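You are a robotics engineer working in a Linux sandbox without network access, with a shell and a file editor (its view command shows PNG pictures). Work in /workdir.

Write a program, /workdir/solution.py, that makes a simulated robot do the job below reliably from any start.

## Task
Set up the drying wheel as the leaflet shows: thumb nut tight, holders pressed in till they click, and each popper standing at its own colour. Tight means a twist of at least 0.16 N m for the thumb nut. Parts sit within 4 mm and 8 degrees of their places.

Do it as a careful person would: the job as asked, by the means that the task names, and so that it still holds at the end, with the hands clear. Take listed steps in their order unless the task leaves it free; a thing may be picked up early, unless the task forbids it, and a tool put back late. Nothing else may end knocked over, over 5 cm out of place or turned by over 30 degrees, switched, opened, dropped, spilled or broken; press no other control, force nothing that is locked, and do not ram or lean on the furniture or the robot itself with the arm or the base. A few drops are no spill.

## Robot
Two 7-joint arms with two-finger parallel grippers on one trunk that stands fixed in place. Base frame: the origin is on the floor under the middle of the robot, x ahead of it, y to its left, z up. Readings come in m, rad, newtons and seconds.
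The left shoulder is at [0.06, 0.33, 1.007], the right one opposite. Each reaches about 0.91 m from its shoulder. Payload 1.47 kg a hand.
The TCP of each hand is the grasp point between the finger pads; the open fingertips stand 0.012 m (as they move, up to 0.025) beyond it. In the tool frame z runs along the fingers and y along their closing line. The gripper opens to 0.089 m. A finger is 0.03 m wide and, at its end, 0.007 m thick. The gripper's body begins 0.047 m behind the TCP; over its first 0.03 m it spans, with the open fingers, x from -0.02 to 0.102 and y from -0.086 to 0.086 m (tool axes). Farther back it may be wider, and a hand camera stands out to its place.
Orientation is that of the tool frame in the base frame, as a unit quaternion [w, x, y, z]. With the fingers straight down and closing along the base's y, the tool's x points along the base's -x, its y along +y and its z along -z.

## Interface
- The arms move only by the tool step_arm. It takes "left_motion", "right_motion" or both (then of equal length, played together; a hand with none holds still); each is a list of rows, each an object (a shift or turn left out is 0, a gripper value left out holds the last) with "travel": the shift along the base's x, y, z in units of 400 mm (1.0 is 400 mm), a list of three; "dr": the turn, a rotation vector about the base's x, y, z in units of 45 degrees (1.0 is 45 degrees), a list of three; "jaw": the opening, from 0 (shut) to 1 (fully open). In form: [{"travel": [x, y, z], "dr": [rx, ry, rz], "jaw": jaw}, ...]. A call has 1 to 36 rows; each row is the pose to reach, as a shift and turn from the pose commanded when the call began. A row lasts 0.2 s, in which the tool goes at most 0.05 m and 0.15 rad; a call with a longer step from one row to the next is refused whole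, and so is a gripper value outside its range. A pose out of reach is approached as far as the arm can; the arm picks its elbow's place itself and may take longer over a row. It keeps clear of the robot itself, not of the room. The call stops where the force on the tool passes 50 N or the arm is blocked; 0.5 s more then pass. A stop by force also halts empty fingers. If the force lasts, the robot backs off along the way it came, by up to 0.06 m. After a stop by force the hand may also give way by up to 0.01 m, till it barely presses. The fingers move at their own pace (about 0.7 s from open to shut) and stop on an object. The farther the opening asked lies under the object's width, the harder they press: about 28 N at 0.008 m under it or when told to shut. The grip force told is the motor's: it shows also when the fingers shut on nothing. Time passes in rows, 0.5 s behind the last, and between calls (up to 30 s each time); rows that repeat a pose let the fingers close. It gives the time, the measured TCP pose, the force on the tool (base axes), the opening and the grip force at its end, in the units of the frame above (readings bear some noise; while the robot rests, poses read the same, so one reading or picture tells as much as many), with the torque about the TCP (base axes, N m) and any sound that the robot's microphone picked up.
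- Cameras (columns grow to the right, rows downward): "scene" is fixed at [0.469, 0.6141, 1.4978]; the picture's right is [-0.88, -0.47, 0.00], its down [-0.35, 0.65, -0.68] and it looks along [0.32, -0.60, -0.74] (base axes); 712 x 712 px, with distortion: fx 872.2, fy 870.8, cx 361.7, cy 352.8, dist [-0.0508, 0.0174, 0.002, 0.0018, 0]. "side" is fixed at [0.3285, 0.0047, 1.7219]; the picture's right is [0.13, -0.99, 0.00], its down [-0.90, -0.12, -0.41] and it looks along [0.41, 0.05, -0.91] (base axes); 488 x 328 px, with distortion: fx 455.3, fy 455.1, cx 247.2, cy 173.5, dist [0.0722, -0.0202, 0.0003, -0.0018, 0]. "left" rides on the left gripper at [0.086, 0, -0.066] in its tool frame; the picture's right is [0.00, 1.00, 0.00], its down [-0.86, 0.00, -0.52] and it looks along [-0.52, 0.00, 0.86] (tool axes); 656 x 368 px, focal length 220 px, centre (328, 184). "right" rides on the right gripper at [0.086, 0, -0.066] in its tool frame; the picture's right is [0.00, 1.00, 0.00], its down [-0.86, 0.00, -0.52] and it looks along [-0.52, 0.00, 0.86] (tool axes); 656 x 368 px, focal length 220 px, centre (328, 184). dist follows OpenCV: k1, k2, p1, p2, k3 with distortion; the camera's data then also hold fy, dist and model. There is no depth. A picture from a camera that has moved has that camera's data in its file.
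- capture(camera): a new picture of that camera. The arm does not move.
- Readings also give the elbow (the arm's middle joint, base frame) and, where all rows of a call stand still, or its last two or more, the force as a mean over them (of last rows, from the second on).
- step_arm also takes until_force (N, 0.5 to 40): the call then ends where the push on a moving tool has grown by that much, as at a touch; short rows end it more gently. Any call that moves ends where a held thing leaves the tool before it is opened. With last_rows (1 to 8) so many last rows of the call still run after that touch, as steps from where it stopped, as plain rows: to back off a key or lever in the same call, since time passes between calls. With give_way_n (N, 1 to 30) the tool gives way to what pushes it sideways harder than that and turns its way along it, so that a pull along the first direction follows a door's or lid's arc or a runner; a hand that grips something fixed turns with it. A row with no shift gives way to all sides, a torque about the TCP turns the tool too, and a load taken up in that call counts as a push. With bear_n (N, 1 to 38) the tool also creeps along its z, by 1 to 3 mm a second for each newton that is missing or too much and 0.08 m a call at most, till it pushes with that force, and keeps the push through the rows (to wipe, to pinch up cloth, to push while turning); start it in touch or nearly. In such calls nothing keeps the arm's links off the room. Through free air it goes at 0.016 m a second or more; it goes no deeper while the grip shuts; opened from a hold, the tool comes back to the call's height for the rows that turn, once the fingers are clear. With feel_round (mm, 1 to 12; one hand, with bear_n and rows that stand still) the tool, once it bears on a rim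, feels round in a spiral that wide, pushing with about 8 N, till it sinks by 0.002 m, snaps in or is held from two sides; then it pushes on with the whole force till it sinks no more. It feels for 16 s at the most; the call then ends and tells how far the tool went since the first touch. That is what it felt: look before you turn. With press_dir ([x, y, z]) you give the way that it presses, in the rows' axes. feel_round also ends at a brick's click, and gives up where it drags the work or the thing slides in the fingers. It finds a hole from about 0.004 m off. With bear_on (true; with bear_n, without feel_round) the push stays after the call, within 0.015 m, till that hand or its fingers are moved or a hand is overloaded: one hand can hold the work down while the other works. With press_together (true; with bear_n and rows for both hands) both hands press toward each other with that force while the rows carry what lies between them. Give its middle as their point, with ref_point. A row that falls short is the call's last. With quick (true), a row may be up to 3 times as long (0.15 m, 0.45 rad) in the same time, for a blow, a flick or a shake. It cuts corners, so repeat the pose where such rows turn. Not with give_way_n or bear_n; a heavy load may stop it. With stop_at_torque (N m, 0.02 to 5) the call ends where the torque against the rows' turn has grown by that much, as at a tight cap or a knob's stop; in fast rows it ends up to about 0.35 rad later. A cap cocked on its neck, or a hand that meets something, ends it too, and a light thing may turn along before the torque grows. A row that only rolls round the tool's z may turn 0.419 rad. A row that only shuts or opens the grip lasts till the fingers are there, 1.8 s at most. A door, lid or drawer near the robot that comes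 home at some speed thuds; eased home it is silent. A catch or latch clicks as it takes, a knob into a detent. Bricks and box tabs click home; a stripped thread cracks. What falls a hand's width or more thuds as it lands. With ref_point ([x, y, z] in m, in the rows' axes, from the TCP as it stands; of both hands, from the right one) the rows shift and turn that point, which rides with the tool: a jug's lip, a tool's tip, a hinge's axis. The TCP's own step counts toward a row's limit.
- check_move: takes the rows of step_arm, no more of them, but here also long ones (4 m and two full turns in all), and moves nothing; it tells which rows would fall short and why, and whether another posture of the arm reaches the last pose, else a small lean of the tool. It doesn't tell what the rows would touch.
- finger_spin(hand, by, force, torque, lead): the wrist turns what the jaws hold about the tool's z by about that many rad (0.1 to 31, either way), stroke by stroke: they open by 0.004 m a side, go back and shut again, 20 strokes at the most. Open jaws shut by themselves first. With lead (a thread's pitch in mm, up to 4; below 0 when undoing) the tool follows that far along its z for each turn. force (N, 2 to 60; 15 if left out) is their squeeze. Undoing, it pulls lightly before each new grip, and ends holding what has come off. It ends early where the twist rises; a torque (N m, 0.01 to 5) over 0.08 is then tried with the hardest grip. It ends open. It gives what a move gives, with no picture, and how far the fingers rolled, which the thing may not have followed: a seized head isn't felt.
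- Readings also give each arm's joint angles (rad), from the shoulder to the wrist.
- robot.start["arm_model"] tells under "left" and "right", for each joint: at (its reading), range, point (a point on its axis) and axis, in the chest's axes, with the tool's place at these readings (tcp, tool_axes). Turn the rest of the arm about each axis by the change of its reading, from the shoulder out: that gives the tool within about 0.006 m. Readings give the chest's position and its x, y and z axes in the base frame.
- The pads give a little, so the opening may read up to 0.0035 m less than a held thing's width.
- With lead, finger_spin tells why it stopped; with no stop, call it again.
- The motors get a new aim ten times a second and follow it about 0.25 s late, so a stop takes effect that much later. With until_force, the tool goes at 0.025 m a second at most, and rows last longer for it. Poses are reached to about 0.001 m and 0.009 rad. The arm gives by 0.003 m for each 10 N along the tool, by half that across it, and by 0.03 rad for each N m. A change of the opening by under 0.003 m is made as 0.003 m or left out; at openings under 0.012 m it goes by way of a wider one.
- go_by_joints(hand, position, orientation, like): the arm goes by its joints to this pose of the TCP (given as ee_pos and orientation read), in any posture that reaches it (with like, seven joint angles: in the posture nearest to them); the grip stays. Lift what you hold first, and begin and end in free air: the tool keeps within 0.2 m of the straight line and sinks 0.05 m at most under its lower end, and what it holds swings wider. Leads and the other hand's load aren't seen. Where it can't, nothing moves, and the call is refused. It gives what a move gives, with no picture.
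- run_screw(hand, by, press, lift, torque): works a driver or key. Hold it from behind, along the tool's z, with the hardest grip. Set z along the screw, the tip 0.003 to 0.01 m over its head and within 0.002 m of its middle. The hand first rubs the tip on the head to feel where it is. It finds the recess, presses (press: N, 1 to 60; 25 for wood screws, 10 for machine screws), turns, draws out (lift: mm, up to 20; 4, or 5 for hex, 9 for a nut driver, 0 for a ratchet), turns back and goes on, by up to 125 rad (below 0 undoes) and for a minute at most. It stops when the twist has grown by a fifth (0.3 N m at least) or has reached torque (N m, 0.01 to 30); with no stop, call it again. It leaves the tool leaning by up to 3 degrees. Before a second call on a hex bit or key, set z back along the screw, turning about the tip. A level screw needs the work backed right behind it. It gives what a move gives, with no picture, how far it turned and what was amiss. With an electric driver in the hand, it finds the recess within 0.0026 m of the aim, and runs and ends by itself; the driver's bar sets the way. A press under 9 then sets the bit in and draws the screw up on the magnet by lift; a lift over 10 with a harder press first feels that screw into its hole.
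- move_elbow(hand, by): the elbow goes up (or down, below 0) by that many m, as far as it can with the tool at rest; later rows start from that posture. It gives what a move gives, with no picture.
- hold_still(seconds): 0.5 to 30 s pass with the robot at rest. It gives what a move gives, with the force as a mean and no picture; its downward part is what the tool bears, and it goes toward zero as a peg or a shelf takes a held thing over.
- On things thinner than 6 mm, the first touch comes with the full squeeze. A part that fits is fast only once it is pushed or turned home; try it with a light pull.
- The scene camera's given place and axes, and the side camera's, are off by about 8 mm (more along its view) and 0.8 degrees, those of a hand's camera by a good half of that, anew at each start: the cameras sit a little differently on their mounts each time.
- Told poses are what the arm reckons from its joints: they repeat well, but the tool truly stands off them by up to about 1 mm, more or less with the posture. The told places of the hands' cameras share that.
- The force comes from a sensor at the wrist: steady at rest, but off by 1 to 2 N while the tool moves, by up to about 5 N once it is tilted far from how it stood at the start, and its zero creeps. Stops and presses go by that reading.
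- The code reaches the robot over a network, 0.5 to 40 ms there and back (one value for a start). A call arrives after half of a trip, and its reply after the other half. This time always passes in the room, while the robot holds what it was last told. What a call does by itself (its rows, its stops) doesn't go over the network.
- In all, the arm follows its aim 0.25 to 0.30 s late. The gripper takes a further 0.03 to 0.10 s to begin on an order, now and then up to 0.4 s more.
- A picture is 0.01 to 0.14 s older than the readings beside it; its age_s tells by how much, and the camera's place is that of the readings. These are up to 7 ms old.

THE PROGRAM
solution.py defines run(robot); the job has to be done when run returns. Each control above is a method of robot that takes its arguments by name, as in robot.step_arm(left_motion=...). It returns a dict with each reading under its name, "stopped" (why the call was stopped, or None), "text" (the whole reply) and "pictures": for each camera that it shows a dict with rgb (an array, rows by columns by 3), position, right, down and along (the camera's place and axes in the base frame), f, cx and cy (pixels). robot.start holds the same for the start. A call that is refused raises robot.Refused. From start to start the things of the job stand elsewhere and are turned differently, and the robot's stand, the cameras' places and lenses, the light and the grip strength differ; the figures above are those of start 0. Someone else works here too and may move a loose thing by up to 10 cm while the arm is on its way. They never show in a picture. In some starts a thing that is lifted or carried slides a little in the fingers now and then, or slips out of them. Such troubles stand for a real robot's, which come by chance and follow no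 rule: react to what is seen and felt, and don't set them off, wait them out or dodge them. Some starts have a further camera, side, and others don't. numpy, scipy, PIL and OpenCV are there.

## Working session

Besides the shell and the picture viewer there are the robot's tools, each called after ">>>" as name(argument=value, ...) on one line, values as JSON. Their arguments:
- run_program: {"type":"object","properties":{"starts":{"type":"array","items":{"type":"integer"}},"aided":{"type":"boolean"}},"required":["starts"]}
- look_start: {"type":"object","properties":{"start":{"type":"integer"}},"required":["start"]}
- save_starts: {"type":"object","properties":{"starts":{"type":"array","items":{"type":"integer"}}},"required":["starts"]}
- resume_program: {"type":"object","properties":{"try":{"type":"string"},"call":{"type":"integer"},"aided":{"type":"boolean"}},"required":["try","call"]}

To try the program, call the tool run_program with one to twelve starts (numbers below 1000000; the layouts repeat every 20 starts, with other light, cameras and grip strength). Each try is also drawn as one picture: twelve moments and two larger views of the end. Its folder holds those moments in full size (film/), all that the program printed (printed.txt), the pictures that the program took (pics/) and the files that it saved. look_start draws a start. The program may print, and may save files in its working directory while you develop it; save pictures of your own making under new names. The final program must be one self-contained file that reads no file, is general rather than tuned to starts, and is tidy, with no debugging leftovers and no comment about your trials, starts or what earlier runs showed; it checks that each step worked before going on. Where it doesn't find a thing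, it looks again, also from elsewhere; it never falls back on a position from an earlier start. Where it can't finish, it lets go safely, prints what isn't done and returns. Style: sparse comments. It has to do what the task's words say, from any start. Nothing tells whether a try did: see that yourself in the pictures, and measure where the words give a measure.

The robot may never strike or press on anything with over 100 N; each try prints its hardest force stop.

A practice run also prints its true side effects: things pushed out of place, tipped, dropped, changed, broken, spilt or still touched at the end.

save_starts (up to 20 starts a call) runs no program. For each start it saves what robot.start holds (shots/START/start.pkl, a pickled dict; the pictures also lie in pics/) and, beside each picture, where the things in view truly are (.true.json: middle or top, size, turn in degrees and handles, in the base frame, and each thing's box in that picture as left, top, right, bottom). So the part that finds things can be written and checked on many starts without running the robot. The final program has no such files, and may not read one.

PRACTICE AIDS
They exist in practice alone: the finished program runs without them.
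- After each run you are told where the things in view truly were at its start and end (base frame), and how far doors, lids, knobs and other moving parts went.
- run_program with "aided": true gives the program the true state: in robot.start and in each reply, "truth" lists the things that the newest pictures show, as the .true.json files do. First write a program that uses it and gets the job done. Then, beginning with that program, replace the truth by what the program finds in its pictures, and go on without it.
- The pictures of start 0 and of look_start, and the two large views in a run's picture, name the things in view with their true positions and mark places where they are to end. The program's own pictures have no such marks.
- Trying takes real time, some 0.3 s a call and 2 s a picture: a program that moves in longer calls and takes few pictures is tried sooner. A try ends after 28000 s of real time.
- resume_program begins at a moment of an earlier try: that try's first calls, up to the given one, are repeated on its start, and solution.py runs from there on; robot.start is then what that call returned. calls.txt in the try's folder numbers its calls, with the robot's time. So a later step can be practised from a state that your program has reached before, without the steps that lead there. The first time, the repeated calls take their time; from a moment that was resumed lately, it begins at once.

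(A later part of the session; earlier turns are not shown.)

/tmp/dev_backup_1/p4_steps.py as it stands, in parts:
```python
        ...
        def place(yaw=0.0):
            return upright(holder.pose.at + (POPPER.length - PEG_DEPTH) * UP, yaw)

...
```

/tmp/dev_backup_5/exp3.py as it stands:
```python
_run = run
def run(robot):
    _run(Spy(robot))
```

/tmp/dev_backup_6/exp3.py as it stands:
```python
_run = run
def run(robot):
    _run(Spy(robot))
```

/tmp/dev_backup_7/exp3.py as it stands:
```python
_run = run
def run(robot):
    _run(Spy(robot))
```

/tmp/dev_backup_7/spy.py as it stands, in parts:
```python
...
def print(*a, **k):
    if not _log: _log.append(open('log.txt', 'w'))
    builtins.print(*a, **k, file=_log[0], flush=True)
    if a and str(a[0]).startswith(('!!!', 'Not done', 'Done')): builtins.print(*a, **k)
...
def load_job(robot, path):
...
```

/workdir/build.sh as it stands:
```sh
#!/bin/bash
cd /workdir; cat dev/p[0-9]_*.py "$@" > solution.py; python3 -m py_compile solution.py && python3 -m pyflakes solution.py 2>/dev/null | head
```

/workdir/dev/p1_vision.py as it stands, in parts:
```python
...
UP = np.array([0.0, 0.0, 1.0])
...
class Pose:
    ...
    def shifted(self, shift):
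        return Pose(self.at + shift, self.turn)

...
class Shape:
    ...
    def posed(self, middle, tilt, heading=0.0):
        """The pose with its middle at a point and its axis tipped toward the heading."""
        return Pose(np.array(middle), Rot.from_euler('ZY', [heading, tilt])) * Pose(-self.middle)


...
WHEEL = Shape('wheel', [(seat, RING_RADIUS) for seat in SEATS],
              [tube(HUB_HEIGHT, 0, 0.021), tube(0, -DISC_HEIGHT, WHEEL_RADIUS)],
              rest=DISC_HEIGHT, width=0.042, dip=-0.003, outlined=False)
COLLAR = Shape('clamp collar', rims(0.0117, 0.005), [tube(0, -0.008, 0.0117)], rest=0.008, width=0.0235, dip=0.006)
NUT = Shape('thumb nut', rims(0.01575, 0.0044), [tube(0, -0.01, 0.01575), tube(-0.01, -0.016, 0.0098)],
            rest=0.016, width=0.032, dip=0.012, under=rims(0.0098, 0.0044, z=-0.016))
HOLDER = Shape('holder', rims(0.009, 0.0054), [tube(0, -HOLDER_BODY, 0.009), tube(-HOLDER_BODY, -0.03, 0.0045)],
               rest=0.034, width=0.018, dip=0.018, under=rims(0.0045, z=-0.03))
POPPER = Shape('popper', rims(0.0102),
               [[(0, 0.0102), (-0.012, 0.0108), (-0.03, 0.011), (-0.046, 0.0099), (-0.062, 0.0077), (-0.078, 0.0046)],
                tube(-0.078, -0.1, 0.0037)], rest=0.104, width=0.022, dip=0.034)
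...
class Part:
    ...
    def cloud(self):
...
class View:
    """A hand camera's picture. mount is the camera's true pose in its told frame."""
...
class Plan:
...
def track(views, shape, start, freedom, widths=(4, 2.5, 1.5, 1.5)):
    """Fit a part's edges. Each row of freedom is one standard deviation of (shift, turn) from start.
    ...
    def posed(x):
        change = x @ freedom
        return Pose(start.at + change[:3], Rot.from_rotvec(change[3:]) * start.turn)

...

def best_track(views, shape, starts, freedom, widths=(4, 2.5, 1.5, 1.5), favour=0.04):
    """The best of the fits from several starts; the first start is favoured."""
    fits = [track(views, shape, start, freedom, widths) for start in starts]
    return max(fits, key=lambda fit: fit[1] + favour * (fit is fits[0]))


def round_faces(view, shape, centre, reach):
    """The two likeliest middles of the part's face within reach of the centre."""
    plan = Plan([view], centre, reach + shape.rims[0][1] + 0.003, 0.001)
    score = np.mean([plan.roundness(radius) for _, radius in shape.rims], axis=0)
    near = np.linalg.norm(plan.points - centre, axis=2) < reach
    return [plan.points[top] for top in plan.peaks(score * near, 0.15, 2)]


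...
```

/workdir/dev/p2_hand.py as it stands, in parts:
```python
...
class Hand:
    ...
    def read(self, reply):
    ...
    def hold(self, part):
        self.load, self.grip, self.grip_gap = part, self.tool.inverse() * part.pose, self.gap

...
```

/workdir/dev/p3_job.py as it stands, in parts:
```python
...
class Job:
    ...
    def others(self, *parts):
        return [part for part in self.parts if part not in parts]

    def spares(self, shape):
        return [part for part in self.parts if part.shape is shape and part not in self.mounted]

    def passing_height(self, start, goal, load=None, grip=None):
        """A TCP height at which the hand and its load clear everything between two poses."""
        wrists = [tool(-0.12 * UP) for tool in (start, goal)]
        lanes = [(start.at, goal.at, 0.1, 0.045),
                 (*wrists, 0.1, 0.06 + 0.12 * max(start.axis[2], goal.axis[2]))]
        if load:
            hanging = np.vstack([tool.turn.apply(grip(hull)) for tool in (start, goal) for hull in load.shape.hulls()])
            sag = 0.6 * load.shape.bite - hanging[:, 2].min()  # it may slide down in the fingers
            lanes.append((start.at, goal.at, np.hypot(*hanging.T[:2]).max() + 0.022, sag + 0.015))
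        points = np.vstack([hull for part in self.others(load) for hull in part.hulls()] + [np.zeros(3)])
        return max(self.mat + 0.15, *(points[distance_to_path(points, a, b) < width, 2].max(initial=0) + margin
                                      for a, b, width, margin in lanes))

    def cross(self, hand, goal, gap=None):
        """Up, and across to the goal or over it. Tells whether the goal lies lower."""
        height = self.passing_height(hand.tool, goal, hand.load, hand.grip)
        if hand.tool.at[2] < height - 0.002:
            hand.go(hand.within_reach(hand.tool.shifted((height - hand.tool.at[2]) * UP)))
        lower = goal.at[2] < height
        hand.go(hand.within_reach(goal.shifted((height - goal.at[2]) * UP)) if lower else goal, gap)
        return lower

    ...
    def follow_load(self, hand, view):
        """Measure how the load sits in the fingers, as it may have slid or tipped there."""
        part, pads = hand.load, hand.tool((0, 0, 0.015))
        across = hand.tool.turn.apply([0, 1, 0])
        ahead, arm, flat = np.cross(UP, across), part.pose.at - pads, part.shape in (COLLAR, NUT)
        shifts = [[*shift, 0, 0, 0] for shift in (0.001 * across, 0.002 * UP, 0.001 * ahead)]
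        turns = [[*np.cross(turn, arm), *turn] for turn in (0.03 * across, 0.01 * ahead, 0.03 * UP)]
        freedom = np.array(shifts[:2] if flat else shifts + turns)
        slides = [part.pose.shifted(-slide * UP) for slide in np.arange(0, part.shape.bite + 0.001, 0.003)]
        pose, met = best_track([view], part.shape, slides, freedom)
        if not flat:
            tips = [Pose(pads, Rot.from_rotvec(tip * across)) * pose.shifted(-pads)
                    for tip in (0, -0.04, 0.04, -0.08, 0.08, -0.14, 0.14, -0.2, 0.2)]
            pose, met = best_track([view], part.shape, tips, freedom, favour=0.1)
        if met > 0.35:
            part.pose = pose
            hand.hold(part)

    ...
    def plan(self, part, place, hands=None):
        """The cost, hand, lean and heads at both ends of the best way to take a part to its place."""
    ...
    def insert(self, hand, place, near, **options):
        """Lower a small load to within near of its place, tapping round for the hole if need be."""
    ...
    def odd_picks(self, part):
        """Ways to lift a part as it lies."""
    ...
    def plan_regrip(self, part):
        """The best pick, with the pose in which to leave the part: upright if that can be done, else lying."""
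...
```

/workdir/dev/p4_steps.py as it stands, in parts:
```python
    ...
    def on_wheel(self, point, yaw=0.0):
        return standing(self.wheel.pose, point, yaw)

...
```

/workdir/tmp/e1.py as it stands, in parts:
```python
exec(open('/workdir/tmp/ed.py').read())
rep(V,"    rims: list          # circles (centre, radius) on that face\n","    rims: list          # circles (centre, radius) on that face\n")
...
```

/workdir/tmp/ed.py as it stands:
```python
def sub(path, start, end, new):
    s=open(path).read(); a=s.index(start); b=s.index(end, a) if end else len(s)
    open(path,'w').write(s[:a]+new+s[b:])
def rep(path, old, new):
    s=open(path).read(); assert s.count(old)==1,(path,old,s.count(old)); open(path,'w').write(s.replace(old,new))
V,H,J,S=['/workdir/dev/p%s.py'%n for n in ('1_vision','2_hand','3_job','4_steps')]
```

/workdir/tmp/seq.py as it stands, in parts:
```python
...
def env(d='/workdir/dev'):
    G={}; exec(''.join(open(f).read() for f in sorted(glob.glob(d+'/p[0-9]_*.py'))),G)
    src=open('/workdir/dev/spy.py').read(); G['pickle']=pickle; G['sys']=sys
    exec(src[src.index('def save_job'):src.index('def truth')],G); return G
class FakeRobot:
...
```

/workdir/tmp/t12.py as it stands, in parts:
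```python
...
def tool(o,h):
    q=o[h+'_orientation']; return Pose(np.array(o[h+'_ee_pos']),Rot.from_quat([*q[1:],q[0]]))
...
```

```bash
cd /workdir; cat > /tmp/e3.py <<'E'
exec(open('/workdir/tmp/ed.py').read())
rep(J,'''            sag = 0.6 * load.shape.bite - hanging[:, 2].min()  # it may slide down in the fingers
            lanes.append((start.at, goal.at, np.hypot(*hanging.T[:2]).max() + 0.022, sag + 0.015))
''','''            lanes.append((start.at, goal.at, np.hypot(*hanging.T[:2]).max() + 0.022, 0.015 - hanging[:, 2].min()))
''')
rep(J,'''        height = self.passing_height(hand.tool, goal, hand.load, hand.grip)
''','''        height = self.passing_height(hand.tool, goal, hand.load, hand.grip)
        if hand.load:
            height += 0.6 * hand.load.shape.bite  # it may slide down in the fingers
''')
E
python3 /tmp/e3.py; ./build.sh; cat > tmp/t67.py <<'E'
import sys; sys.path.insert(0,'/workdir/tmp')
from seq import *
G=env(); globals().update({k:v for k,v in G.items() if not k.startswith('__')})
np.set_printoptions(precision=1,suppress=True,linewidth=200)
L=pickle.load(open('/workdir/tmp/loads.pkl','rb'))
S={s.name:s for s in (WHEEL,COLLAR,NUT,HOLDER,POPPER)}; Q=lambda p:Pose(p[0],Rot.from_quat(p[1]))
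def view_of(r):
    v=View.__new__(View); v.__dict__.update(r['view']); v.rgb=v.rgb.astype(np.float32); return v
def err(r,pose):
    sh=S[r['shape']]; mid=pose((0,0,(sh.crown+(0.006 if sh is POPPER else 0)-sh.length)/2))
    t=min(r['truth'],key=lambda t:np.linalg.norm(np.array(t['centre'])-mid)); return mid-t['centre'],t['tilt']
res={}; job=Job(FakeRobot()); rng=np.random.default_rng(0)
for r in L:
    sh=S[r['shape']]; v=view_of(r); h=job.hands[0]; h.tool=Q(r['tool']); h.gap=r['gap']
    for kind in ('none','slide','tip','both'):
        if sh in (COLLAR,NUT,WHEEL) and kind in('tip','both'): continue
        p=Q(r['prior']); pads=h.tool((0,0,.015))
        if kind in('tip','both'): p=Pose(pads,Rot.from_rotvec(rng.uniform(-.18,.18)*h.tool.turn.apply([0,1,0])))*p.shifted(-pads)
        if kind in('slide','both'): p=p.shifted(rng.uniform(0.1,0.8)*sh.bite*UP)
        part=Part(sh,p); h.hold(part); t0=time.time(); job.follow_load(h,v)
        e,t=err(r,part.pose); res.setdefault((sh.name,kind),[]).append([*np.abs(e)*1000,abs(np.degrees(part.pose.tilt)-t),time.time()-t0])
for k,v in sorted(res.items()):
    v=np.array(v); print('%-28s'%(k,),len(v),'median',np.median(v,0),'max',v.max(0),'bad',int(((v[:,:3].max(1)>3)|(v[:,3]>3)).sum()))
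E
OMP_NUM_THREADS=1 python3 tmp/t67.py
```

```text
('clamp collar', 'none')     8 median [0.7 0.3 1.5 0.3 0. ] max [ 2.   1.3  2.  39.5  0. ] bad 2
('clamp collar', 'slide')    8 median [0.7 0.3 1.5 0.3 0. ] max [ 2.   1.4  2.1 39.5  0. ] bad 2
('holder', 'both')           30 median [0.7 0.6 1.2 1.2 0.1] max [ 3.2  2.5  9.5 11.1  0.1] bad 9
('holder', 'none')           30 median [0.3 0.5 1.1 0.8 0.1] max [1.2 2.3 3.2 3.4 0.1] bad 3
('holder', 'slide')          30 median [0.4 0.6 1.  0.8 0.1] max [1.4 2.3 3.9 3.4 0.1] bad 4
('holder', 'tip')            30 median [0.5 0.5 0.8 1.7 0.1] max [2.5 3.3 6.  8.5 0.1] bad 9
('popper', 'both')           30 median [0.5 0.5 1.3 0.6 0.2] max [ 5.5  4.6 26.1 13.4  0.2] bad 10
('popper', 'none')           30 median [0.3 0.5 0.9 0.4 0.2] max [1.1 1.1 2.3 0.8 0.2] bad 0
('popper', 'slide')          30 median [0.3 0.5 1.  0.4 0.2] max [1.1 1.1 2.3 0.8 0.2] bad 0
('popper', 'tip')            30 median [0.5 0.5 0.8 0.4 0.2] max [ 2.6  2.6 19.2 12.7  0.2] bad 5
('thumb nut', 'none')        5 median [0.6 0.7 1.1 0.3 0. ] max [1.3 1.1 1.2 0.4 0. ] bad 0
('thumb nut', 'slide')       5 median [0.6 0.7 1.2 0.3 0. ] max [1.3 1.1 1.3 0.4 0. ] bad 0
('wheel', 'none')            5 median [0.1 0.4 0.8 0.4 0.1] max [0.3 1.4 1.1 0.5 0.1] bad 0
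('wheel', 'slide')           5 median [0.1 0.4 0.8 0.4 0.1] max [0.3 1.4 1.1 0.5 0.1] bad 0
```

```bash
cd /workdir; cat > /tmp/e4.py <<'E'
exec(open('/workdir/tmp/ed.py').read())
sub(J,'''        if not flat:
            tips =''','''        if met > 0.35:''','''        if not flat and met < 0.8:
            tips = [Pose(pads, Rot.from_rotvec(tip * across)) * slid.shifted(-pads)
                    for slid, tip in product(slides, (-0.04, 0.04, -0.09, 0.09, -0.16, 0.16))]
            tipped = best_track([view], part.shape, tips, freedom)
            pose, met = tipped if tipped[1] > met + 0.1 else (pose, met)
''')
sub(V,'def best_track','def round_faces','''def best_track(views, shape, starts, freedom, widths=(4, 2.5, 1.5, 1.5)):
    """The best of the fits from several starts; the first start is preferred."""
    fits = [track(views, shape, start, freedom, widths) for start in starts]
    return max(fits, key=lambda fit: fit[1] + 0.04 * (fit is fits[0]))


''')
E
python3 /tmp/e4.py; ./build.sh; OMP_NUM_THREADS=1 python3 tmp/t67.py
```

```text
('clamp collar', 'none')     8 median [0.7 0.3 1.5 0.3 0. ] max [ 2.   1.3  2.  39.5  0. ] bad 2
('clamp collar', 'slide')    8 median [0.7 0.3 1.5 0.3 0. ] max [ 2.   1.4  2.1 39.5  0. ] bad 2
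('holder', 'both')           30 median [0.4 0.5 0.8 1.  0.3] max [2.2 2.2 4.4 7.2 0.4] bad 4
('holder', 'none')           30 median [0.3 0.5 0.8 0.6 0.3] max [1.1 2.2 3.  2.3 0.4] bad 1
('holder', 'slide')          30 median [0.4 0.5 0.9 0.6 0.3] max [1.2 2.1 3.4 2.3 0.4] bad 2
('holder', 'tip')            30 median [0.4 0.5 0.8 0.8 0.3] max [1.7 2.1 2.7 6.1 0.4] bad 6
('popper', 'both')           30 median [0.4 0.5 0.7 0.4 0.6] max [0.9 1.2 2.3 0.8 0.7] bad 0
('popper', 'none')           30 median [0.3 0.4 0.6 0.4 0.1] max [1.  1.1 2.1 0.7 0.6] bad 0
('popper', 'slide')          30 median [0.3 0.5 0.9 0.4 0.1] max [1.  1.2 3.  0.8 0.6] bad 0
('popper', 'tip')            30 median [0.3 0.5 0.8 0.4 0.6] max [1.1 1.1 2.3 0.7 0.7] bad 0
('thumb nut', 'none')        5 median [0.6 0.7 1.1 0.3 0. ] max [1.3 1.1 1.2 0.4 0. ] bad 0
('thumb nut', 'slide')       5 median [0.6 0.7 1.2 0.3 0. ] max [1.3 1.1 1.3 0.4 0. ] bad 0
('wheel', 'none')            5 median [0.1 0.4 0.8 0.4 0. ] max [0.3 1.4 1.1 0.4 0. ] bad 0
('wheel', 'slide')           5 median [0.1 0.4 0.9 0.4 0. ] max [0.3 1.4 1.1 0.5 0. ] bad 0
```

View /workdir/start0/pics/000_scene.png

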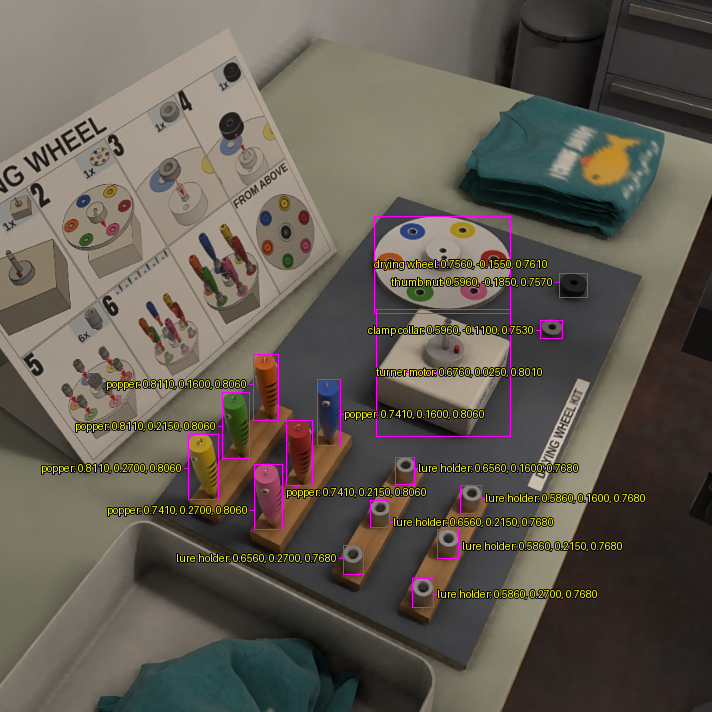

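```bash
cd /workdir; python3 - <<'E'
import json
t=json.load(open('/workdir/shots/3/pics/000_scene.true.json'))
for x in t['things']: print(x['name'],x['centre'],x['size'],x['yaw'])
print({k:v for k,v in t.items() if k!='things'})
E
ls runs/040_start43/*.job
```

```text
turner motor [0.676, 0.025, 0.801] [0.11, 0.11, 0.103] -90.0
drying wheel [0.756, -0.155, 0.761] [0.17, 0.17, 0.024] -150.0
clamp collar [0.596, -0.11, 0.753] [0.024, 0.024, 0.008] -90.0
popper [0.741, 0.215, 0.806] [0.022, 0.022, 0.106] 60.0
popper [0.811, 0.27, 0.806] [0.022, 0.022, 0.106] 85.0
popper [0.741, 0.16, 0.806] [0.022, 0.022, 0.106] 110.0
popper [0.811, 0.16, 0.806] [0.022, 0.022, 0.106] 60.0
popper [0.811, 0.215, 0.806] [0.022, 0.022, 0.106] 85.0
popper [0.741, 0.27, 0.806] [0.022, 0.022, 0.106] 110.0
thumb nut [0.596, -0.185, 0.757] [0.032, 0.032, 0.016] -90.0
lure holder [0.656, 0.27, 0.768] [0.018, 0.018, 0.03] -90.0
lure holder [0.656, 0.215, 0.768] [0.018, 0.018, 0.03] -90.0
lure holder [0.656, 0.16, 0.768] [0.018, 0.018, 0.03] -90.0
lure holder [0.586, 0.27, 0.768] [0.018, 0.018, 0.03] -90.0
lure holder [0.586, 0.215, 0.768] [0.018, 0.018, 0.03] -90.0
lure holder [0.586, 0.16, 0.768] [0.018, 0.018, 0.03] -90.0
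{'time_s': 0.0}
runs/040_start43/inspect.job
runs/040_start43/mount_collar.job
runs/040_start43/mount_wheel.job
runs/040_start43/seat_holder0.job
runs/040_start43/seat_holder1.job
runs/040_start43/seat_holder2.job
runs/040_start43/seat_holder3.job
runs/040_start43/seat_holder4.job
runs/040_start43/seat_holder5.job
runs/040_start43/stand_popper0.job
runs/040_start43/stand_popper1.job
runs/040_start43/stand_popper2.job
runs/040_start43/stand_popper3.job
runs/040_start43/stand_popper4.job
runs/040_start43/stand_popper5.job
runs/040_start43/start_nut.job
runs/040_start43/survey.job
runs/040_start43/tighten_nut.job
```

```bash
cd /workdir; cat > tmp/cover.py <<'E'
import sys; sys.path.insert(0,'/workdir/tmp')
from seq import *
G=env(); globals().update({k:v for k,v in G.items() if not k.startswith('__')})
kind=sys.argv[1]; R='/workdir/runs/040_start43/'
job=load_job(FakeRobot(),R+{'holder':'seat_holder2','popper':'stand_popper2','collar':'mount_wheel','nut':'mount_collar'}[kind]+'.job')
shape={'holder':HOLDER,'popper':POPPER,'collar':COLLAR,'nut':NUT}[kind]
part=job.spares(shape)[0]; hard=np.vstack([o.cloud() for o in job.others(part)]+[job.racks+job.mat*UP])
low=hard[hard[:,2]<job.mat+0.03]; out={}
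xs=np.arange(0.88,0.53,-0.03); ys=np.arange(0.30,-0.2,-0.04)
if len(sys.argv)>2: xs=np.array(eval(sys.argv[2])); ys=np.array(eval(sys.argv[3]))
print('     y:'+''.join('%5.0f'%(y*1e3) for y in ys))
for x in xs:
    s='x %4.0f '%(x*1e3)
    for y in ys:
        s+=' '
        for h in (0,90,135,225) if shape in (HOLDER,POPPER) else (0,180):
            if shape in (HOLDER,POPPER): part.pose=shape.posed((x,y,job.mat+(0.0095 if shape is POPPER else 0.009)),np.radians(86 if shape is POPPER else 90),np.radians(h))
            else: part.pose=shape.posed((x,y,job.mat+shape.length/2),np.radians(h))
            c=part.cloud()
            if np.hypot(*(low[:,None,:2]-c[None,:,:2]).T).min()<0.004: s+=' '; continue
            if part.pose.tilt<.1 and np.isfinite(job.plan(part,job.on_wheel(0.03*UP))[0]): s+='.'; continue
            try: pick,place=job.plan_regrip(part); s+='u' if place.tilt<.05 else 'l'
            except Trouble: s+='X' if not any(True for _ in job.odd_picks(part)) else 'P'
        s+='' if shape in (HOLDER,POPPER) else '  '
    print(s,flush=True)
E
(OMP_NUM_THREADS=1 nohup sh -c 'python3 tmp/cover.py holder > /tmp/cov_holder 2>&1' >/dev/null 2>&1 &) ; (OMP_NUM_THREADS=1 nohup sh -c 'python3 tmp/cover.py collar > /tmp/cov_collar 2>&1; python3 tmp/cover.py popper > /tmp/cov_popper 2>&1' >/dev/null 2>&1 &); ./build.sh dev/spy.py dev/exp3.py
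```

```text
(no output)
```

>>> run_program(starts=[32,33,40,43,44,45], aided=true)

```text
start 32: the program ran to its end; ended at 1079 s after 684 calls; force stops 0; side effects: none; picture: runs/047_start32/film.png
truly, at the start (base frame, m): turner motor middle [0.676, 0.025, 0.801], turned -90.0 degrees; drying wheel middle [0.756, -0.155, 0.761], turned -150.0 degrees; clamp collar middle [0.596, -0.11, 0.753], turned -90.0 degrees; popper middle [0.741, 0.215, 0.806], turned 60.0 degrees; popper middle [0.811, 0.27, 0.806], turned 85.0 degrees; popper middle [0.741, 0.16, 0.806], turned 110.0 degrees; popper middle [0.811, 0.16, 0.806], turned 60.0 degrees; popper middle [0.811, 0.215, 0.806], turned 85.0 degrees; popper middle [0.741, 0.27, 0.806], turned 110.0 degrees; thumb nut middle [0.596, -0.185, 0.757], turned -90.0 degrees; lure holder middle [0.656, 0.27, 0.768], turned -90.0 degrees; lure holder middle [0.656, 0.215, 0.768], turned -90.0 degrees; lure holder middle [0.656, 0.16, 0.768], turned -90.0 degrees; lure holder middle [0.586, 0.27, 0.768], turned -90.0 degrees; lure holder middle [0.586, 0.215, 0.768], turned -90.0 degrees; lure holder middle [0.586, 0.16, 0.768], turned -90.0 degrees
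truly, at the end (base frame, m): turner motor middle [0.676, 0.025, 0.801], turned -90.0 degrees; drying wheel middle [0.676, 0.025, 0.823], turned -91.0 degrees; clamp collar middle [0.676, 0.025, 0.839], turned -118.0 degrees; popper middle [0.676, -0.04, 0.879], turned -10.0 degrees; popper middle [0.732, -0.009, 0.879], turned 94.0 degrees; popper middle [0.733, 0.056, 0.879], turned 155.0 degrees; popper middle [0.678, 0.09, 0.879], turned 34.0 degrees; popper middle [0.621, 0.059, 0.879], turned 68.0 degrees; popper middle [0.62, -0.007, 0.879], turned 65.0 degrees; thumb nut middle [0.676, 0.025, 0.851], turned -63.0 degrees; lure holder middle [0.621, 0.058, 0.826], turned -46.0 degrees; lure holder middle [0.675, -0.04, 0.826], turned -89.0 degrees; lure holder middle [0.678, 0.09, 0.826], turned -81.0 degrees; lure holder middle [0.62, -0.007, 0.826], turned -54.0 degrees; lure holder middle [0.732, -0.009, 0.826], turned -110.0 degrees; lure holder middle [0.733, 0.056, 0.826], turned -80.0 degrees
Done.

start 33: the program ran to its end; ended at 1034 s after 628 calls; force stops 0; side effects: none; picture: runs/047_start33/film.png
truly, at the start (base frame, m): turner motor middle [0.676, 0.025, 0.801], turned -90.0 degrees; drying wheel middle [0.756, -0.155, 0.761], turned -150.0 degrees; clamp collar middle [0.596, -0.11, 0.753], turned -90.0 degrees; popper middle [0.741, 0.215, 0.806], turned 60.0 degrees; popper middle [0.811, 0.27, 0.806], turned 85.0 degrees; popper middle [0.741, 0.16, 0.806], turned 110.0 degrees; popper middle [0.811, 0.16, 0.806], turned 60.0 degrees; popper middle [0.811, 0.215, 0.806], turned 85.0 degrees; popper middle [0.741, 0.27, 0.806], turned 110.0 degrees; thumb nut middle [0.596, -0.185, 0.757], turned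 -90.0 degrees; lure holder middle [0.656, 0.27, 0.768], turned -90.0 degrees; lure holder middle [0.656, 0.215, 0.768], turned -90.0 degrees; lure holder middle [0.656, 0.16, 0.768], turned -90.0 degrees; lure holder middle [0.586, 0.27, 0.768], turned -90.0 degrees; lure holder middle [0.586, 0.215, 0.768], turned -90.0 degrees; lure holder middle [0.586, 0.16, 0.768], turned -90.0 degrees
truly, at the end (base frame, m): turner motor middle [0.676, 0.025, 0.801], turned -90.0 degrees; drying wheel middle [0.676, 0.025, 0.823], turned -89.0 degrees; clamp collar middle [0.676, 0.025, 0.839], turned -114.0 degrees; popper middle [0.677, -0.04, 0.879], turned -8.0 degrees; popper middle [0.733, -0.006, 0.879], turned 99.0 degrees; popper middle [0.732, 0.059, 0.879], turned 159.0 degrees; popper middle [0.674, 0.09, 0.879], turned 36.0 degrees; popper middle [0.619, 0.057, 0.879], turned 70.0 degrees; popper middle [0.621, -0.008, 0.879], turned 64.0 degrees; thumb nut middle [0.676, 0.025, 0.851], turned -65.0 degrees; lure holder middle [0.619, 0.057, 0.826], turned -46.0 degrees; lure holder middle [0.677, -0.04, 0.826], turned -86.0 degrees; lure holder middle [0.674, 0.09, 0.826], turned -78.0 degrees; lure holder middle [0.62, -0.008, 0.826], turned -52.0 degrees; lure holder middle [0.731, 0.059, 0.826], turned -74.0 degrees; lure holder middle [0.733, -0.006, 0.826], turned -115.0 degrees
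Done.

start 40: the program ran to its end; ended at 921 s after 561 calls; force stops 0; side effects: none; picture: runs/047_start40/film.png
truly, at the start (base frame, m): turner motor middle [0.676, 0.025, 0.801], turned -90.0 degrees; drying wheel middle [0.756, -0.155, 0.761], turned -150.0 degrees; clamp collar middle [0.596, -0.11, 0.753], turned -90.0 degrees; popper middle [0.741, 0.215, 0.806], turned 60.0 degrees; popper middle [0.811, 0.27, 0.806], turned 85.0 degrees; popper middle [0.741, 0.16, 0.806], turned 110.0 degrees; popper middle [0.811, 0.16, 0.806], turned 60.0 degrees; popper middle [0.811, 0.215, 0.806], turned 85.0 degrees; popper middle [0.741, 0.27, 0.806], turned 110.0 degrees; thumb nut middle [0.596, -0.185, 0.757], turned -90.0 degrees; lure holder middle [0.656, 0.27, 0.768], turned -90.0 degrees; lure holder middle [0.656, 0.215, 0.768], turned -90.0 degrees; lure holder middle [0.656, 0.16, 0.768], turned -90.0 degrees; lure holder middle [0.586, 0.27, 0.768], turned -90.0 degrees; lure holder middle [0.586, 0.215, 0.768], turned -90.0 degrees; lure holder middle [0.586, 0.16, 0.768], turned -90.0 degrees
truly, at the end (base frame, m): turner motor middle [0.676, 0.025, 0.801], turned -90.0 degrees; drying wheel middle [0.676, 0.025, 0.823], turned -89.0 degrees; clamp collar middle [0.676, 0.025, 0.839], turned -115.0 degrees; popper middle [0.678, -0.04, 0.879], turned 99.0 degrees; popper middle [0.733, -0.006, 0.879], turned 103.0 degrees; popper middle [0.732, 0.059, 0.879], turned 155.0 degrees; popper middle [0.675, 0.09, 0.879], turned 33.0 degrees; popper middle [0.619, 0.056, 0.879], turned 68.0 degrees; popper middle [0.621, -0.009, 0.879], turned 74.0 degrees; thumb nut middle [0.676, 0.025, 0.851], turned -65.0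 degrees; lure holder middle [0.619, 0.056, 0.826], turned -48.0 degrees; lure holder middle [0.678, -0.04, 0.826], turned -84.0 degrees; lure holder middle [0.674, 0.09, 0.826], turned -79.0 degrees; lure holder middle [0.621, -0.009, 0.826], turned -55.0 degrees; lure holder middle [0.733, -0.006, 0.826], turned -113.0 degrees; lure holder middle [0.732, 0.059, 0.826], turned -82.0 degrees
Done.

start 43: the program ran to its end; ended at 1067 s after 649 calls; force stops 0; side effects: none; picture: runs/047_start43/film.png
truly, at the start (base frame, m): turner motor middle [0.676, 0.025, 0.801], turned -90.0 degrees; drying wheel middle [0.756, -0.155, 0.761], turned -150.0 degrees; clamp collar middle [0.596, -0.11, 0.753], turned -90.0 degrees; popper middle [0.741, 0.215, 0.806], turned 60.0 degrees; popper middle [0.811, 0.27, 0.806], turned 85.0 degrees; popper middle [0.741, 0.16, 0.806], turned 110.0 degrees; popper middle [0.811, 0.16, 0.806], turned 60.0 degrees; popper middle [0.811, 0.215, 0.806], turned 85.0 degrees; popper middle [0.741, 0.27, 0.806], turned 110.0 degrees; thumb nut middle [0.596, -0.185, 0.757], turned -90.0 degrees; lure holder middle [0.656, 0.27, 0.768], turned -90.0 degrees; lure holder middle [0.656, 0.215, 0.768], turned -90.0 degrees; lure holder middle [0.656, 0.16, 0.768], turned -90.0 degrees; lure holder middle [0.586, 0.27, 0.768], turned -90.0 degrees; lure holder middle [0.586, 0.215, 0.768], turned -90.0 degrees; lure holder middle [0.586, 0.16, 0.768], turned -90.0 degrees
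truly, at the end (base frame, m): turner motor middle [0.676, 0.025, 0.801], turned -90.0 degrees; drying wheel middle [0.676, 0.025, 0.823], turned -90.0 degrees; clamp collar middle [0.676, 0.025, 0.839], turned -117.0 degrees; popper middle [0.676, -0.04, 0.879], turned -10.0 degrees; popper middle [0.732, -0.007, 0.879], turned 93.0 degrees; popper middle [0.732, 0.058, 0.879], turned 153.0 degrees; popper middle [0.676, 0.09, 0.879], turned 34.0 degrees; popper middle [0.62, 0.057, 0.879], turned 70.0 degrees; popper middle [0.62, -0.008, 0.879], turned 64.0 degrees; thumb nut middle [0.676, 0.025, 0.851], turned -65.0 degrees; lure holder middle [0.619, 0.057, 0.826], turned -48.0 degrees; lure holder middle [0.676, -0.04, 0.826], turned -78.0 degrees; lure holder middle [0.675, 0.09, 0.826], turned -82.0 degrees; lure holder middle [0.62, -0.008, 0.826], turned -56.0 degrees; lure holder middle [0.732, 0.058, 0.826], turned -77.0 degrees; lure holder middle [0.732, -0.007, 0.826], turned -121.0 degrees
!!! Trouble: a holder does not stand in its hole call 339
Done.

start 44: the program ran to its end; ended at 972 s after 579 calls; force stops 0; side effects: none; picture: runs/047_start44/film.png
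truly, at the start (base frame, m): turner motor middle [0.676, 0.025, 0.801], turned -90.0 degrees; drying wheel middle [0.756, -0.155, 0.761], turned -150.0 degrees; clamp collar middle [0.596, -0.11, 0.753], turned -90.0 degrees; popper middle [0.741, 0.215, 0.806], turned 60.0 degrees; popper middle [0.811, 0.27, 0.806], turned 85.0 degrees; popper middle [0.741, 0.16, 0.806], turned 110.0 degrees; popper middle [0.811, 0.16, 0.806], turned 60.0 degrees; popper middle [0.811, 0.215, 0.806], turned 85.0 degrees; popper middle [0.741, 0.27, 0.806], turned 110.0 degrees; thumb nut middle [0.596, -0.185, 0.757], turned -90.0 degrees; lure holder middle [0.656, 0.27, 0.768], turned -90.0 degrees; lure holder middle [0.656, 0.215, 0.768], turned -90.0 degrees; lure holder middle [0.656, 0.16, 0.768], turned -90.0 degrees; lure holder middle [0.586, 0.27, 0.768], turned -90.0 degrees; lure holder middle [0.586, 0.215, 0.768], turned -90.0 degrees; lure holder middle [0.586, 0.16, 0.768], turned -90.0 degrees
truly, at the end (base frame, m): turner motor middle [0.675, 0.026, 0.801], turned -90.0 degrees; drying wheel middle [0.675, 0.027, 0.823], turned -91.0 degrees; clamp collar middle [0.675, 0.026, 0.839], turned -117.0 degrees; popper middle [0.674, -0.039, 0.879], turned -21.0 degrees; popper middle [0.731, -0.007, 0.879], turned 94.0 degrees; popper middle [0.732, 0.058, 0.879], turned 153.0 degrees; popper middle [0.676, 0.092, 0.879], turned 33.0 degrees; popper middle [0.62, 0.059, 0.879], turned 72.0 degrees; popper middle [0.618, -0.005, 0.879], turned 64.0 degrees; thumb nut middle [0.675, 0.026, 0.851], turned -76.0 degrees; lure holder middle [0.619, 0.06, 0.826], turned -49.0 degrees; lure holder middle [0.674, -0.038, 0.826], turned -76.0 degrees; lure holder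 middle [0.676, 0.092, 0.826], turned -84.0 degrees; lure holder middle [0.618, -0.005, 0.826], turned -55.0 degrees; lure holder middle [0.73, -0.007, 0.826], turned -114.0 degrees; lure holder middle [0.731, 0.058, 0.826], turned -83.0 degrees
!!! Trouble: the thumb nut slipped out of the fingers call 106
!!! Trouble: a holder does not stand in its hole call 350
Done.

start 45: the program ran to its end; ended at 1026 s after 611 calls; force stops 0; side effects: none; picture: runs/047_start45/film.png
truly, at the start (base frame, m): turner motor middle [0.676, 0.025, 0.801], turned -90.0 degrees; drying wheel middle [0.756, -0.155, 0.761], turned -150.0 degrees; clamp collar middle [0.596, -0.11, 0.753], turned -90.0 degrees; popper middle [0.741, 0.215, 0.806], turned 60.0 degrees; popper middle [0.811, 0.27, 0.806], turned 85.0 degrees; popper middle [0.741, 0.16, 0.806], turned 110.0 degrees; popper middle [0.811, 0.16, 0.806], turned 60.0 degrees; popper middle [0.811, 0.215, 0.806], turned 85.0 degrees; popper middle [0.741, 0.27, 0.806], turned 110.0 degrees; thumb nut middle [0.596, -0.185, 0.757], turned -90.0 degrees; lure holder middle [0.656, 0.27, 0.768], turned -90.0 degrees; lure holder middle [0.656, 0.215, 0.768], turned -90.0 degrees; lure holder middle [0.656, 0.16, 0.768], turned -90.0 degrees; lure holder middle [0.586, 0.27, 0.768], turned -90.0 degrees; lure holder middle [0.586, 0.215, 0.768], turned -90.0 degrees; lure holder middle [0.586, 0.16, 0.768], turned -90.0 degrees
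truly, at the end (base frame, m): turner motor middle [0.676, 0.024, 0.801], turned -90.0 degrees; drying wheel middle [0.675, 0.024, 0.823], turned -88.0 degrees; clamp collar middle [0.675, 0.024, 0.839], turned -114.0 degrees; popper middle [0.677, -0.041, 0.879], turned -11.0 degrees; popper middle [0.732, -0.006, 0.879], turned 95.0 degrees; popper middle [0.731, 0.059, 0.879], turned 156.0 degrees; popper middle [0.673, 0.09, 0.879], turned 34.0 degrees; popper middle [0.616, 0.056, 0.879], turned 69.0 degrees; popper middle [0.62, -0.01, 0.879], turned 74.0 degrees; thumb nut middle [0.676, 0.024, 0.851], turned -65.0 degrees; lure holder middle [0.618, 0.055, 0.826], turned -46.0 degrees; lure holder middle [0.677, -0.041, 0.826], turned -79.0 degrees; lure holder middle [0.673, 0.089, 0.826], turned -80.0 degrees; lure holder middle [0.62, -0.01, 0.826], turned -53.0 degrees; lure holder middle [0.732, -0.007, 0.826], turned -110.0 degrees; lure holder middle [0.731, 0.058, 0.826], turned -78.0 degrees
Done.
```

```bash
cd /workdir; cat /tmp/cov_holder /tmp/cov_collar /tmp/cov_popper; pgrep -af cover.py; grep -n -B14 -A22 'Trouble: a holder does not stand' runs/047_start43/log.txt | cut -c1-230
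```

```text
     y:  300  260  220  180  140  100   60   20  -20  -60 -100 -140 -180
x  880  XXul XXXX XXXX XXXX XXXX XXXX llXX lXll llll lllu lllu lllu lllu
x  850  Xlul XXXX XXXX XXXX XXXX lXXX llll lluX lllu lllu lllu lluu lluu
x  820  X                        llXl llXl llXX lllu lllu lllu lluu lluu
x  790  X  l                     XlXX llXX llXX lllX lllu lllu lllu lluu
x  760  l                        XXll XXXX XXXX XlXX llll lllu lllu luuu
x  730  l                        XXXX                llll lllu lllu luuu
x  700  luuu lluu lluu llul llul XXlX                llll lllu lllu lluu
x  670  l u                      lll                 lllu lllu lluu lluu
x  640  l  l                     llu                 lllu lllu uluu uluu
x  610  uuu                      luul                lllu lllu uluu uuuu
x  580  l                        luul llul lluu lllu lllu uluu uluu uuuu
x  550  uuuu uuuu uuuu uuuu uuuu luuu luuu lluu lluu luuu uuuu uuuu uuuu
     y:  300  260  220  180  140  100   60   20  -20  -60 -100 -140 -180
x  880  uP   XX   XX   XX   XX   uP   uP   uP   uP   uP   uP   uP   uP  
x  850  uP   XX   XX   XX   XX   uP   uP   uP   uP   uP   uP   uP   uP  
x  820                           uP   uP   uP   uP   uP   uP   uP   uP  
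x  790  uP                       uP   uP   XX   XX   uP   ul   ul   ul  
x  760                           XX   XX   XX   XX   uP   .l   .l   .l  
x  730                           XX                  uP   .l   .l   .l  
x  700  .l   ul   ul   ul   uP   XX                  uP   .l   .l   .l  
x  670  .l                       uP                  uP   .l   .l   .l  
x  640  .l                       uP                  uP   .l   .l   .l  
x  610  .l                       .l                  .l   .l   .l       
x  580  ul                       .l   .l   ul   .l   .l   .l   .l       
x  550  .l   .l   .l   .l   .l   .l   .l   .l   .l   .P   .l   .l   .l  
     y:  300  260  220  180  140  100   60   20  -20  -60 -100 -140 -180
x  880  llul  Pul  PuX  XXX  XXX lXXl llul lXuu XXuu lXlu lXlu lluu lluu
x  850  luu   u    u    X    X X lX l llul lXuu XXlu lXlu lllu lluu lluu
x  820  l                        l  X llll lllX lXlu lllu lllu lluu luuu
x  790                           l    lllX lXXX lllu lllu lllu lllu luuu
x  760  l                        l     l    X    l   ll u lllu lllu luuu
x  730                           X u                 l  u lllu lllu luuu
x  700   u    u    u    u    u   X                   l    lllu lluu luuu
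x  670  l u                      l                   l    ullu uluu uuuu
x  640  u                        l                   l    ullu uluu uuuu
x  610  u                        l  u                l u  uluu uluu uuuu
x  580  u                        l uu  u u  u u  lu  llu  uuuu uuuu uuuu
x  550  uu u  u    u    u    uu  luuu luuu luuu luuu luuu uuuu uuuu uuuu
101-  #291 l 560.4 {'until_force': 3} [0.6812, -0.0481, 0.8716] F [0.0, 0.8, 0.6] M [-0.03, -0.02, -0.01] gap 0.0048 TOUCH 8 
102-  #300 l 570.9 {} [0.6811, -0.0474, 0.865] F [-1.4, 0.5, 25.1] M [0.17, 0.1, 0.02] gap 0.004  ['heard: snap']
103-SAVED seat_holder1 call 311
104-=== seat_holder 5 call 311
105-PLAN holder [656.7, 268.2, 783.0] -> [620.7, 58.6, 840.8] cost 0.10 left [0.0, -65.9, -25.8]
106-  #315 follow holder True met 0.69 [656.5, 270.0, 783.0] d [-0.2, 1.8, -0.0] yaw 0.0 tilt 0.0
107-  #319 follow holder True met 0.80 [656.4, 270.3, 782.6] d [-0.1, 0.3, -0.4] yaw 0.0 tilt 0.0
108-  #324 load holder met 0.76 d(tool) [-0.8, -0.2, 0.1] rot [-0.0, -0.2, -0.0] gap 0.018 ('ERR', [0.3, 0.3, -0.5], 0)
109-  #326 load holder met 0.80 d(tool) [0.2, 0.2, 0.2] rot [-0.0, 0.9, -0.0] gap 0.018 ('ERR', [-0.4, 0.5, -0.9], 0)
110-  #326 follow wheel True met 0.99 [677.0, 25.4, 819.1] d [0.7, 0.7, 0.1] yaw 179.5 tilt 0.1
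111-  #329 l 613.4 {'until_force': 3} [0.6221, 0.0573, 0.8543] F [0.8, 0.2, 1.2] M [-0.04, 0.06, 0.0] gap 0.018 TOUCH 8 
112-  lower -> 5.5
113-  #339 follow wheel True met 1.00 [676.7, 25.1, 819.2] d [-0.3, -0.3, 0.1] yaw 179.5 tilt 0.1
114-  #339 follow holder True met 0.57 [624.5, 55.9, 845.6] d [3.8, -2.2, 0.6] yaw 0.0 tilt 0.1
115:!!! Trouble: a holder does not stand in its hole call 339
116-  TRUTH [('eel', 676, 25, 823, -91, 0), ('lar', 676, 25, 839, -118, 0), ('nut', 676, 25, 851, -65, 0), ('der', 622, 57, 830, -50, 7), ('der', 675, -40, 826, -80, 0), ('der', 677, 90, 826, -83, 0), ('der', 733, 57, 826, -78, 0)
117-SAVED trouble340 call 340
118-Trying again: a holder does not stand in its hole.
119-=== seat_holder 5 call 342
120-LOCATE holder call 342
121-  spot 6.6 [622.7, 57.5, 829.0] tilt 7 head -42
122-  located [622.7, 57.5, 829.0] tilt 7 head -42 call 352
123-    true lure holder [622.0, 57.0, 830.0] 7
124-PLAN holder [624.1, 56.3, 843.9] -> [620.7, 58.1, 841.1] cost 0.00 left [0.0, -25.9, -25.9]
125-  #355 follow holder True met 0.79 [623.3, 56.3, 843.8] d [-0.8, 0.1, -0.1] yaw 1.0 tilt 7.3
126-  #359 follow holder True met 0.83 [623.1, 56.3, 843.6] d [-0.2, -0.0, -0.2] yaw 1.0 tilt 7.3
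127-  #364 load holder met 0.67 d(tool) [0.1, 0.1, -0.7] rot [-0.0, -2.8, -0.0] gap 0.018 ('ERR', [1.1, 0.1, -0.1], 6)
128-  #366 load holder met 0.73 d(tool) [-0.8, -0.1, 0.5] rot [0.1, -0.7, 0.0] gap 0.018 ('ERR', [0.1, -0.4, -0.8], 3)
129-  #366 follow wheel True met 1.00 [676.2, 25.7, 819.1] d [-0.5, 0.6, -0.1] yaw 179.6 tilt 0.1
130-  #369 l 666.5 {'until_force': 3} [0.6201, 0.0586, 0.8542] F [0.5, -0.1, 1.0] M [0.03, 0.03, 0.0] gap 0.018 TOUCH 8 
131-  lower -> 5.9
132-  #375 l 673.5 {} [0.6201, 0.0588, 0.8463] F [1.1, -0.3, 16.0] M [-0.05, -0.01, 0.0] gap 0.018  ['heard: snap']
133-  #379 follow wheel True met 1.00 [676.4, 25.7, 819.0] d [0.2, 0.0, -0.1] yaw 179.6 tilt 0.1
134-  #379 follow holder True met 0.73 [620.1, 58.7, 840.5] d [-0.2, 0.1, -0.4] yaw 0.0 tilt 0.1
135-  #382 l 682.5 {'until_force': 3} [0.6294, 0.054, 0.8679] F [-0.1, 0.3, 1.0] M [-0.08, -0.03, -0.02] gap 0.0048 TOUCH 10 
136-SAVED seat_holder5 call 391
137-=== seat_holder 0 call 391
```

```bash
cd /workdir; grep -n -B12 -A16 'Trouble: a holder does not stand' runs/047_start44/log.txt | cut -c1-230; echo ......; grep -n -B8 -A26 'Trouble: the thumb nut slipped' runs/047_start44/log.txt | cut -c1-200
```

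```text
116-SAVED seat_holder1 call 322
117-=== seat_holder 5 call 322
118-PLAN holder [655.7, 270.0, 782.4] -> [618.4, 59.8, 840.3] cost 0.10 left [0.0, -65.7, -25.8]
119-  #326 follow holder True met 0.83 [655.9, 270.6, 782.3] d [0.2, 0.6, -0.1] yaw 0.0 tilt 0.0
120-  #330 follow holder True met 0.88 [656.0, 271.0, 782.1] d [0.1, 0.4, -0.2] yaw 0.0 tilt 0.0
121-  #335 load holder met 0.76 d(tool) [-0.5, -0.0, 0.4] rot [-0.0, -0.3, -0.0] gap 0.018 ('ERR', [-0.6, 0.3, -1.2], 0)
122-  #337 load holder met 0.75 d(tool) [0.0, 0.0, 0.1] rot [-0.0, 0.3, 0.0] gap 0.018 ('ERR', [-0.8, 0.5, -1.6], 1)
123-  #337 follow wheel True met 1.00 [674.7, 26.8, 818.6] d [0.8, 0.9, 0.1] yaw 178.6 tilt 0.0
124-  #339 l 624.2 {'until_force': 3} [0.6195, 0.0601, 0.8537] F [-0.5, 0.6, 0.8] M [-0.11, -0.1, 0.0] gap 0.018 TOUCH 8 
125-  lower -> 5.7
126-  #350 follow wheel True met 1.00 [674.4, 26.9, 818.4] d [-0.3, 0.1, -0.1] yaw 178.5 tilt 0.1
127-  #350 follow holder True met 0.68 [622.9, 58.1, 845.9] d [4.0, -2.7, 1.5] yaw -0.0 tilt 0.1
128:!!! Trouble: a holder does not stand in its hole call 350
129-  TRUTH [('eel', 674, 27, 823, -92, 0), ('lar', 674, 27, 839, -117, 0), ('nut', 675, 26, 851, -76, 0), ('der', 620, 60, 830, -50, 7), ('der', 672, -38, 826, -77, 0), ('der', 676, 91, 826, -85, 0), ('der', 729, -8, 826, -115, 0
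130-SAVED trouble351 call 351
131-Trying again: a holder does not stand in its hole.
132-=== seat_holder 5 call 353
133-LOCATE holder call 353
134-  spot 4.9 [620.9, 59.8, 828.9] tilt 6 head -51
135-  located [620.9, 59.8, 828.9] tilt 6 head -51 call 363
136-    true lure holder [620.0, 60.0, 830.0] 7
137-PLAN holder [621.9, 58.6, 843.8] -> [619.0, 60.8, 840.4] cost 0.00 left [0.0, -25.8, -25.7]
138-  #366 follow holder True met 0.80 [621.2, 58.8, 843.7] d [-0.7, 0.2, -0.1] yaw -0.3 tilt 6.0
139-  #370 follow holder True met 0.88 [621.0, 58.8, 843.5] d [-0.2, 0.0, -0.2] yaw -0.3 tilt 6.0
140-  #375 load holder met 0.76 d(tool) [0.9, 0.3, -0.5] rot [-0.0, -3.5, -0.0] gap 0.018 ('ERR', [0.7, -1.0, -1.0], 7)
141-  #377 load holder met 0.74 d(tool) [-0.6, 0.2, 0.2] rot [0.0, -1.1, 0.0] gap 0.018 ('ERR', [0.4, -0.8, -1.0], 4)
142-  #377 follow wheel True met 1.00 [674.3, 27.0, 818.5] d [-0.1, 0.1, 0.1] yaw 178.8 tilt 0.1
143-  #380 l 677.0 {'until_force': 3} [0.6193, 0.0608, 0.854] F [0.1, 0.0, 1.0] M [-0.06, -0.12, 0.01] gap 0.018 TOUCH 8 
144-  lower -> 6.1
......
27-  lower -> 0.6
28-  #95 follow clamp collar True met 0.73 [677.6, 24.5, 843.7] d [0.7, -0.2, 0.5] yaw -26.3 tilt 0.1
29-SAVED mount_collar call 95
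30-=== start_nut call 95
31-PLAN thumb nut [596.7, -184.9, 764.2] -> [676.8, 25.6, 866.7] cost 2.45 left [12.0, -43.8, -26.3]
32-  #99 follow thumb nut True met 0.82 [596.7, -185.1, 764.2] d [-0.1, -0.2, -0.0] yaw 0.0 tilt 0.0
33-  #103 follow thumb nut True met 0.73 [597.0, -185.4, 764.3] d [0.3, -0.3, 0.1] yaw 0.0 tilt 0.0
34-  #106 l 160.3 {} [0.5933, -0.1825, 0.9046] F [0.2, -0.5, -0.7] M [0.06, 0.03, 0.02] gap 0.0 stopped in row 4 (left hand): the held thing left the tool; the commanded pose is now the measured one [
35:!!! Trouble: the thumb nut slipped out of the fingers call 106
36-  TRUTH [('eel', 677, 25, 823, -92, 0), ('lar', 676, 25, 839, -117, 0), ('nut', 581, -175, 757, -100, 0)]
37-SAVED trouble107 call 107
38-Trying again: the thumb nut slipped out of the fingers.
39-=== start_nut call 109
40-LOCATE thumb nut call 109
41-  spot 8.4 [582.0, -175.6, 755.6] tilt 2 head -140
42-  located [582.0, -175.6, 755.6] tilt 2 head -140 call 119
43-    true thumb nut [581.0, -175.0, 757.0] 0
44-PLAN thumb nut [581.8, -175.7, 763.6] -> [676.8, 25.6, 866.7] cost 2.35 left [8.0, -44.1, -26.3]
45-  #122 follow thumb nut True met 0.86 [581.7, -175.5, 763.7] d [-0.1, 0.2, 0.1] yaw -0.0 tilt 1.6
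46-  #126 follow thumb nut True met 0.73 [582.0, -175.6, 763.9] d [0.2, -0.0, 0.2] yaw -0.0 tilt 1.6
47-  #131 load thumb nut met 0.22 d(tool) [0.0, 0.0, 0.0] rot [0.0, 0.0, 0.0] gap 0.0312 ('ERR', [2.5, -0.8, -3.2], 0)
48-  #133 load thumb nut met 0.20 d(tool) [0.0, 0.0, 0.0] rot [0.0, 0.0, 0.0] gap 0.0312 ('ERR', [2.8, -1.0, -3.4], 0)
49-  #133 follow wheel True met 0.98 [677.1, 25.3, 818.5] d [0.2, -0.3, -0.1] yaw 178.7 tilt 0.1
50-  #136 l 202.3 {'until_force': 3} [0.675, 0.0266, 0.8777] F [0.8, -1.4, -1.4] M [0.05, -0.04, 0.01] gap 0.0312 TOUCH 9 
51-  lower -> -3.3
52-  #139 follow thumb nut True met 0.79 [674.5, 26.5, 864.9] d [-3.6, 1.6, 1.7] yaw -26.6 tilt 0.3
53-SAVED start_nut call 139
54-=== tighten_nut call 139
55-  #145 l 274.0 {'hand': 'left', 'by': 31, 'force': 15, 'torque': 0.25, 'lead': 1.25} [0.6759, 0.0259, 0.8737] F [-0.2, -0.1, -0.5] M [0.02, -0.02, 0.0] gap 0.0473  ['fingers rolled: 18.675', 'strok
56-  #146 l 335.4 {'hand': 'left', 'by': 31, 'force': 15, 'torque': 0.25, 'lead': 1.25} [0.6735, 0.0269, 0.8709] F [-0.1, -0.4, -0.6] M [0.05, 0.0, 0.0] gap 0.0473  ['fingers rolled: 15.708', 'strokes
57-  #147 l 369.1 {'hand': 'left', 'by': 31, 'force': 15, 'torque': 0.25, 'lead': 1.25} [0.6746, 0.0264, 0.8704] F [0.0, 0.2, -0.1] M [-0.03, 0.01, 0.01] gap 0.0475 the twist at the wrist rose to the 
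58-  #150 follow wheel True met 1.00 [674.8, 26.6, 818.4] d [-2.3, 1.3, -0.2] yaw 178.4 tilt 0.2
59-  #150 follow thumb nut True met 0.85 [674.5, 26.8, 857.3] d [-0.2, 0.3, -4.0] yaw 0.0 tilt 0.2
60-SAVED tighten_nut call 150
61-=== seat_holder 3 call 150
```

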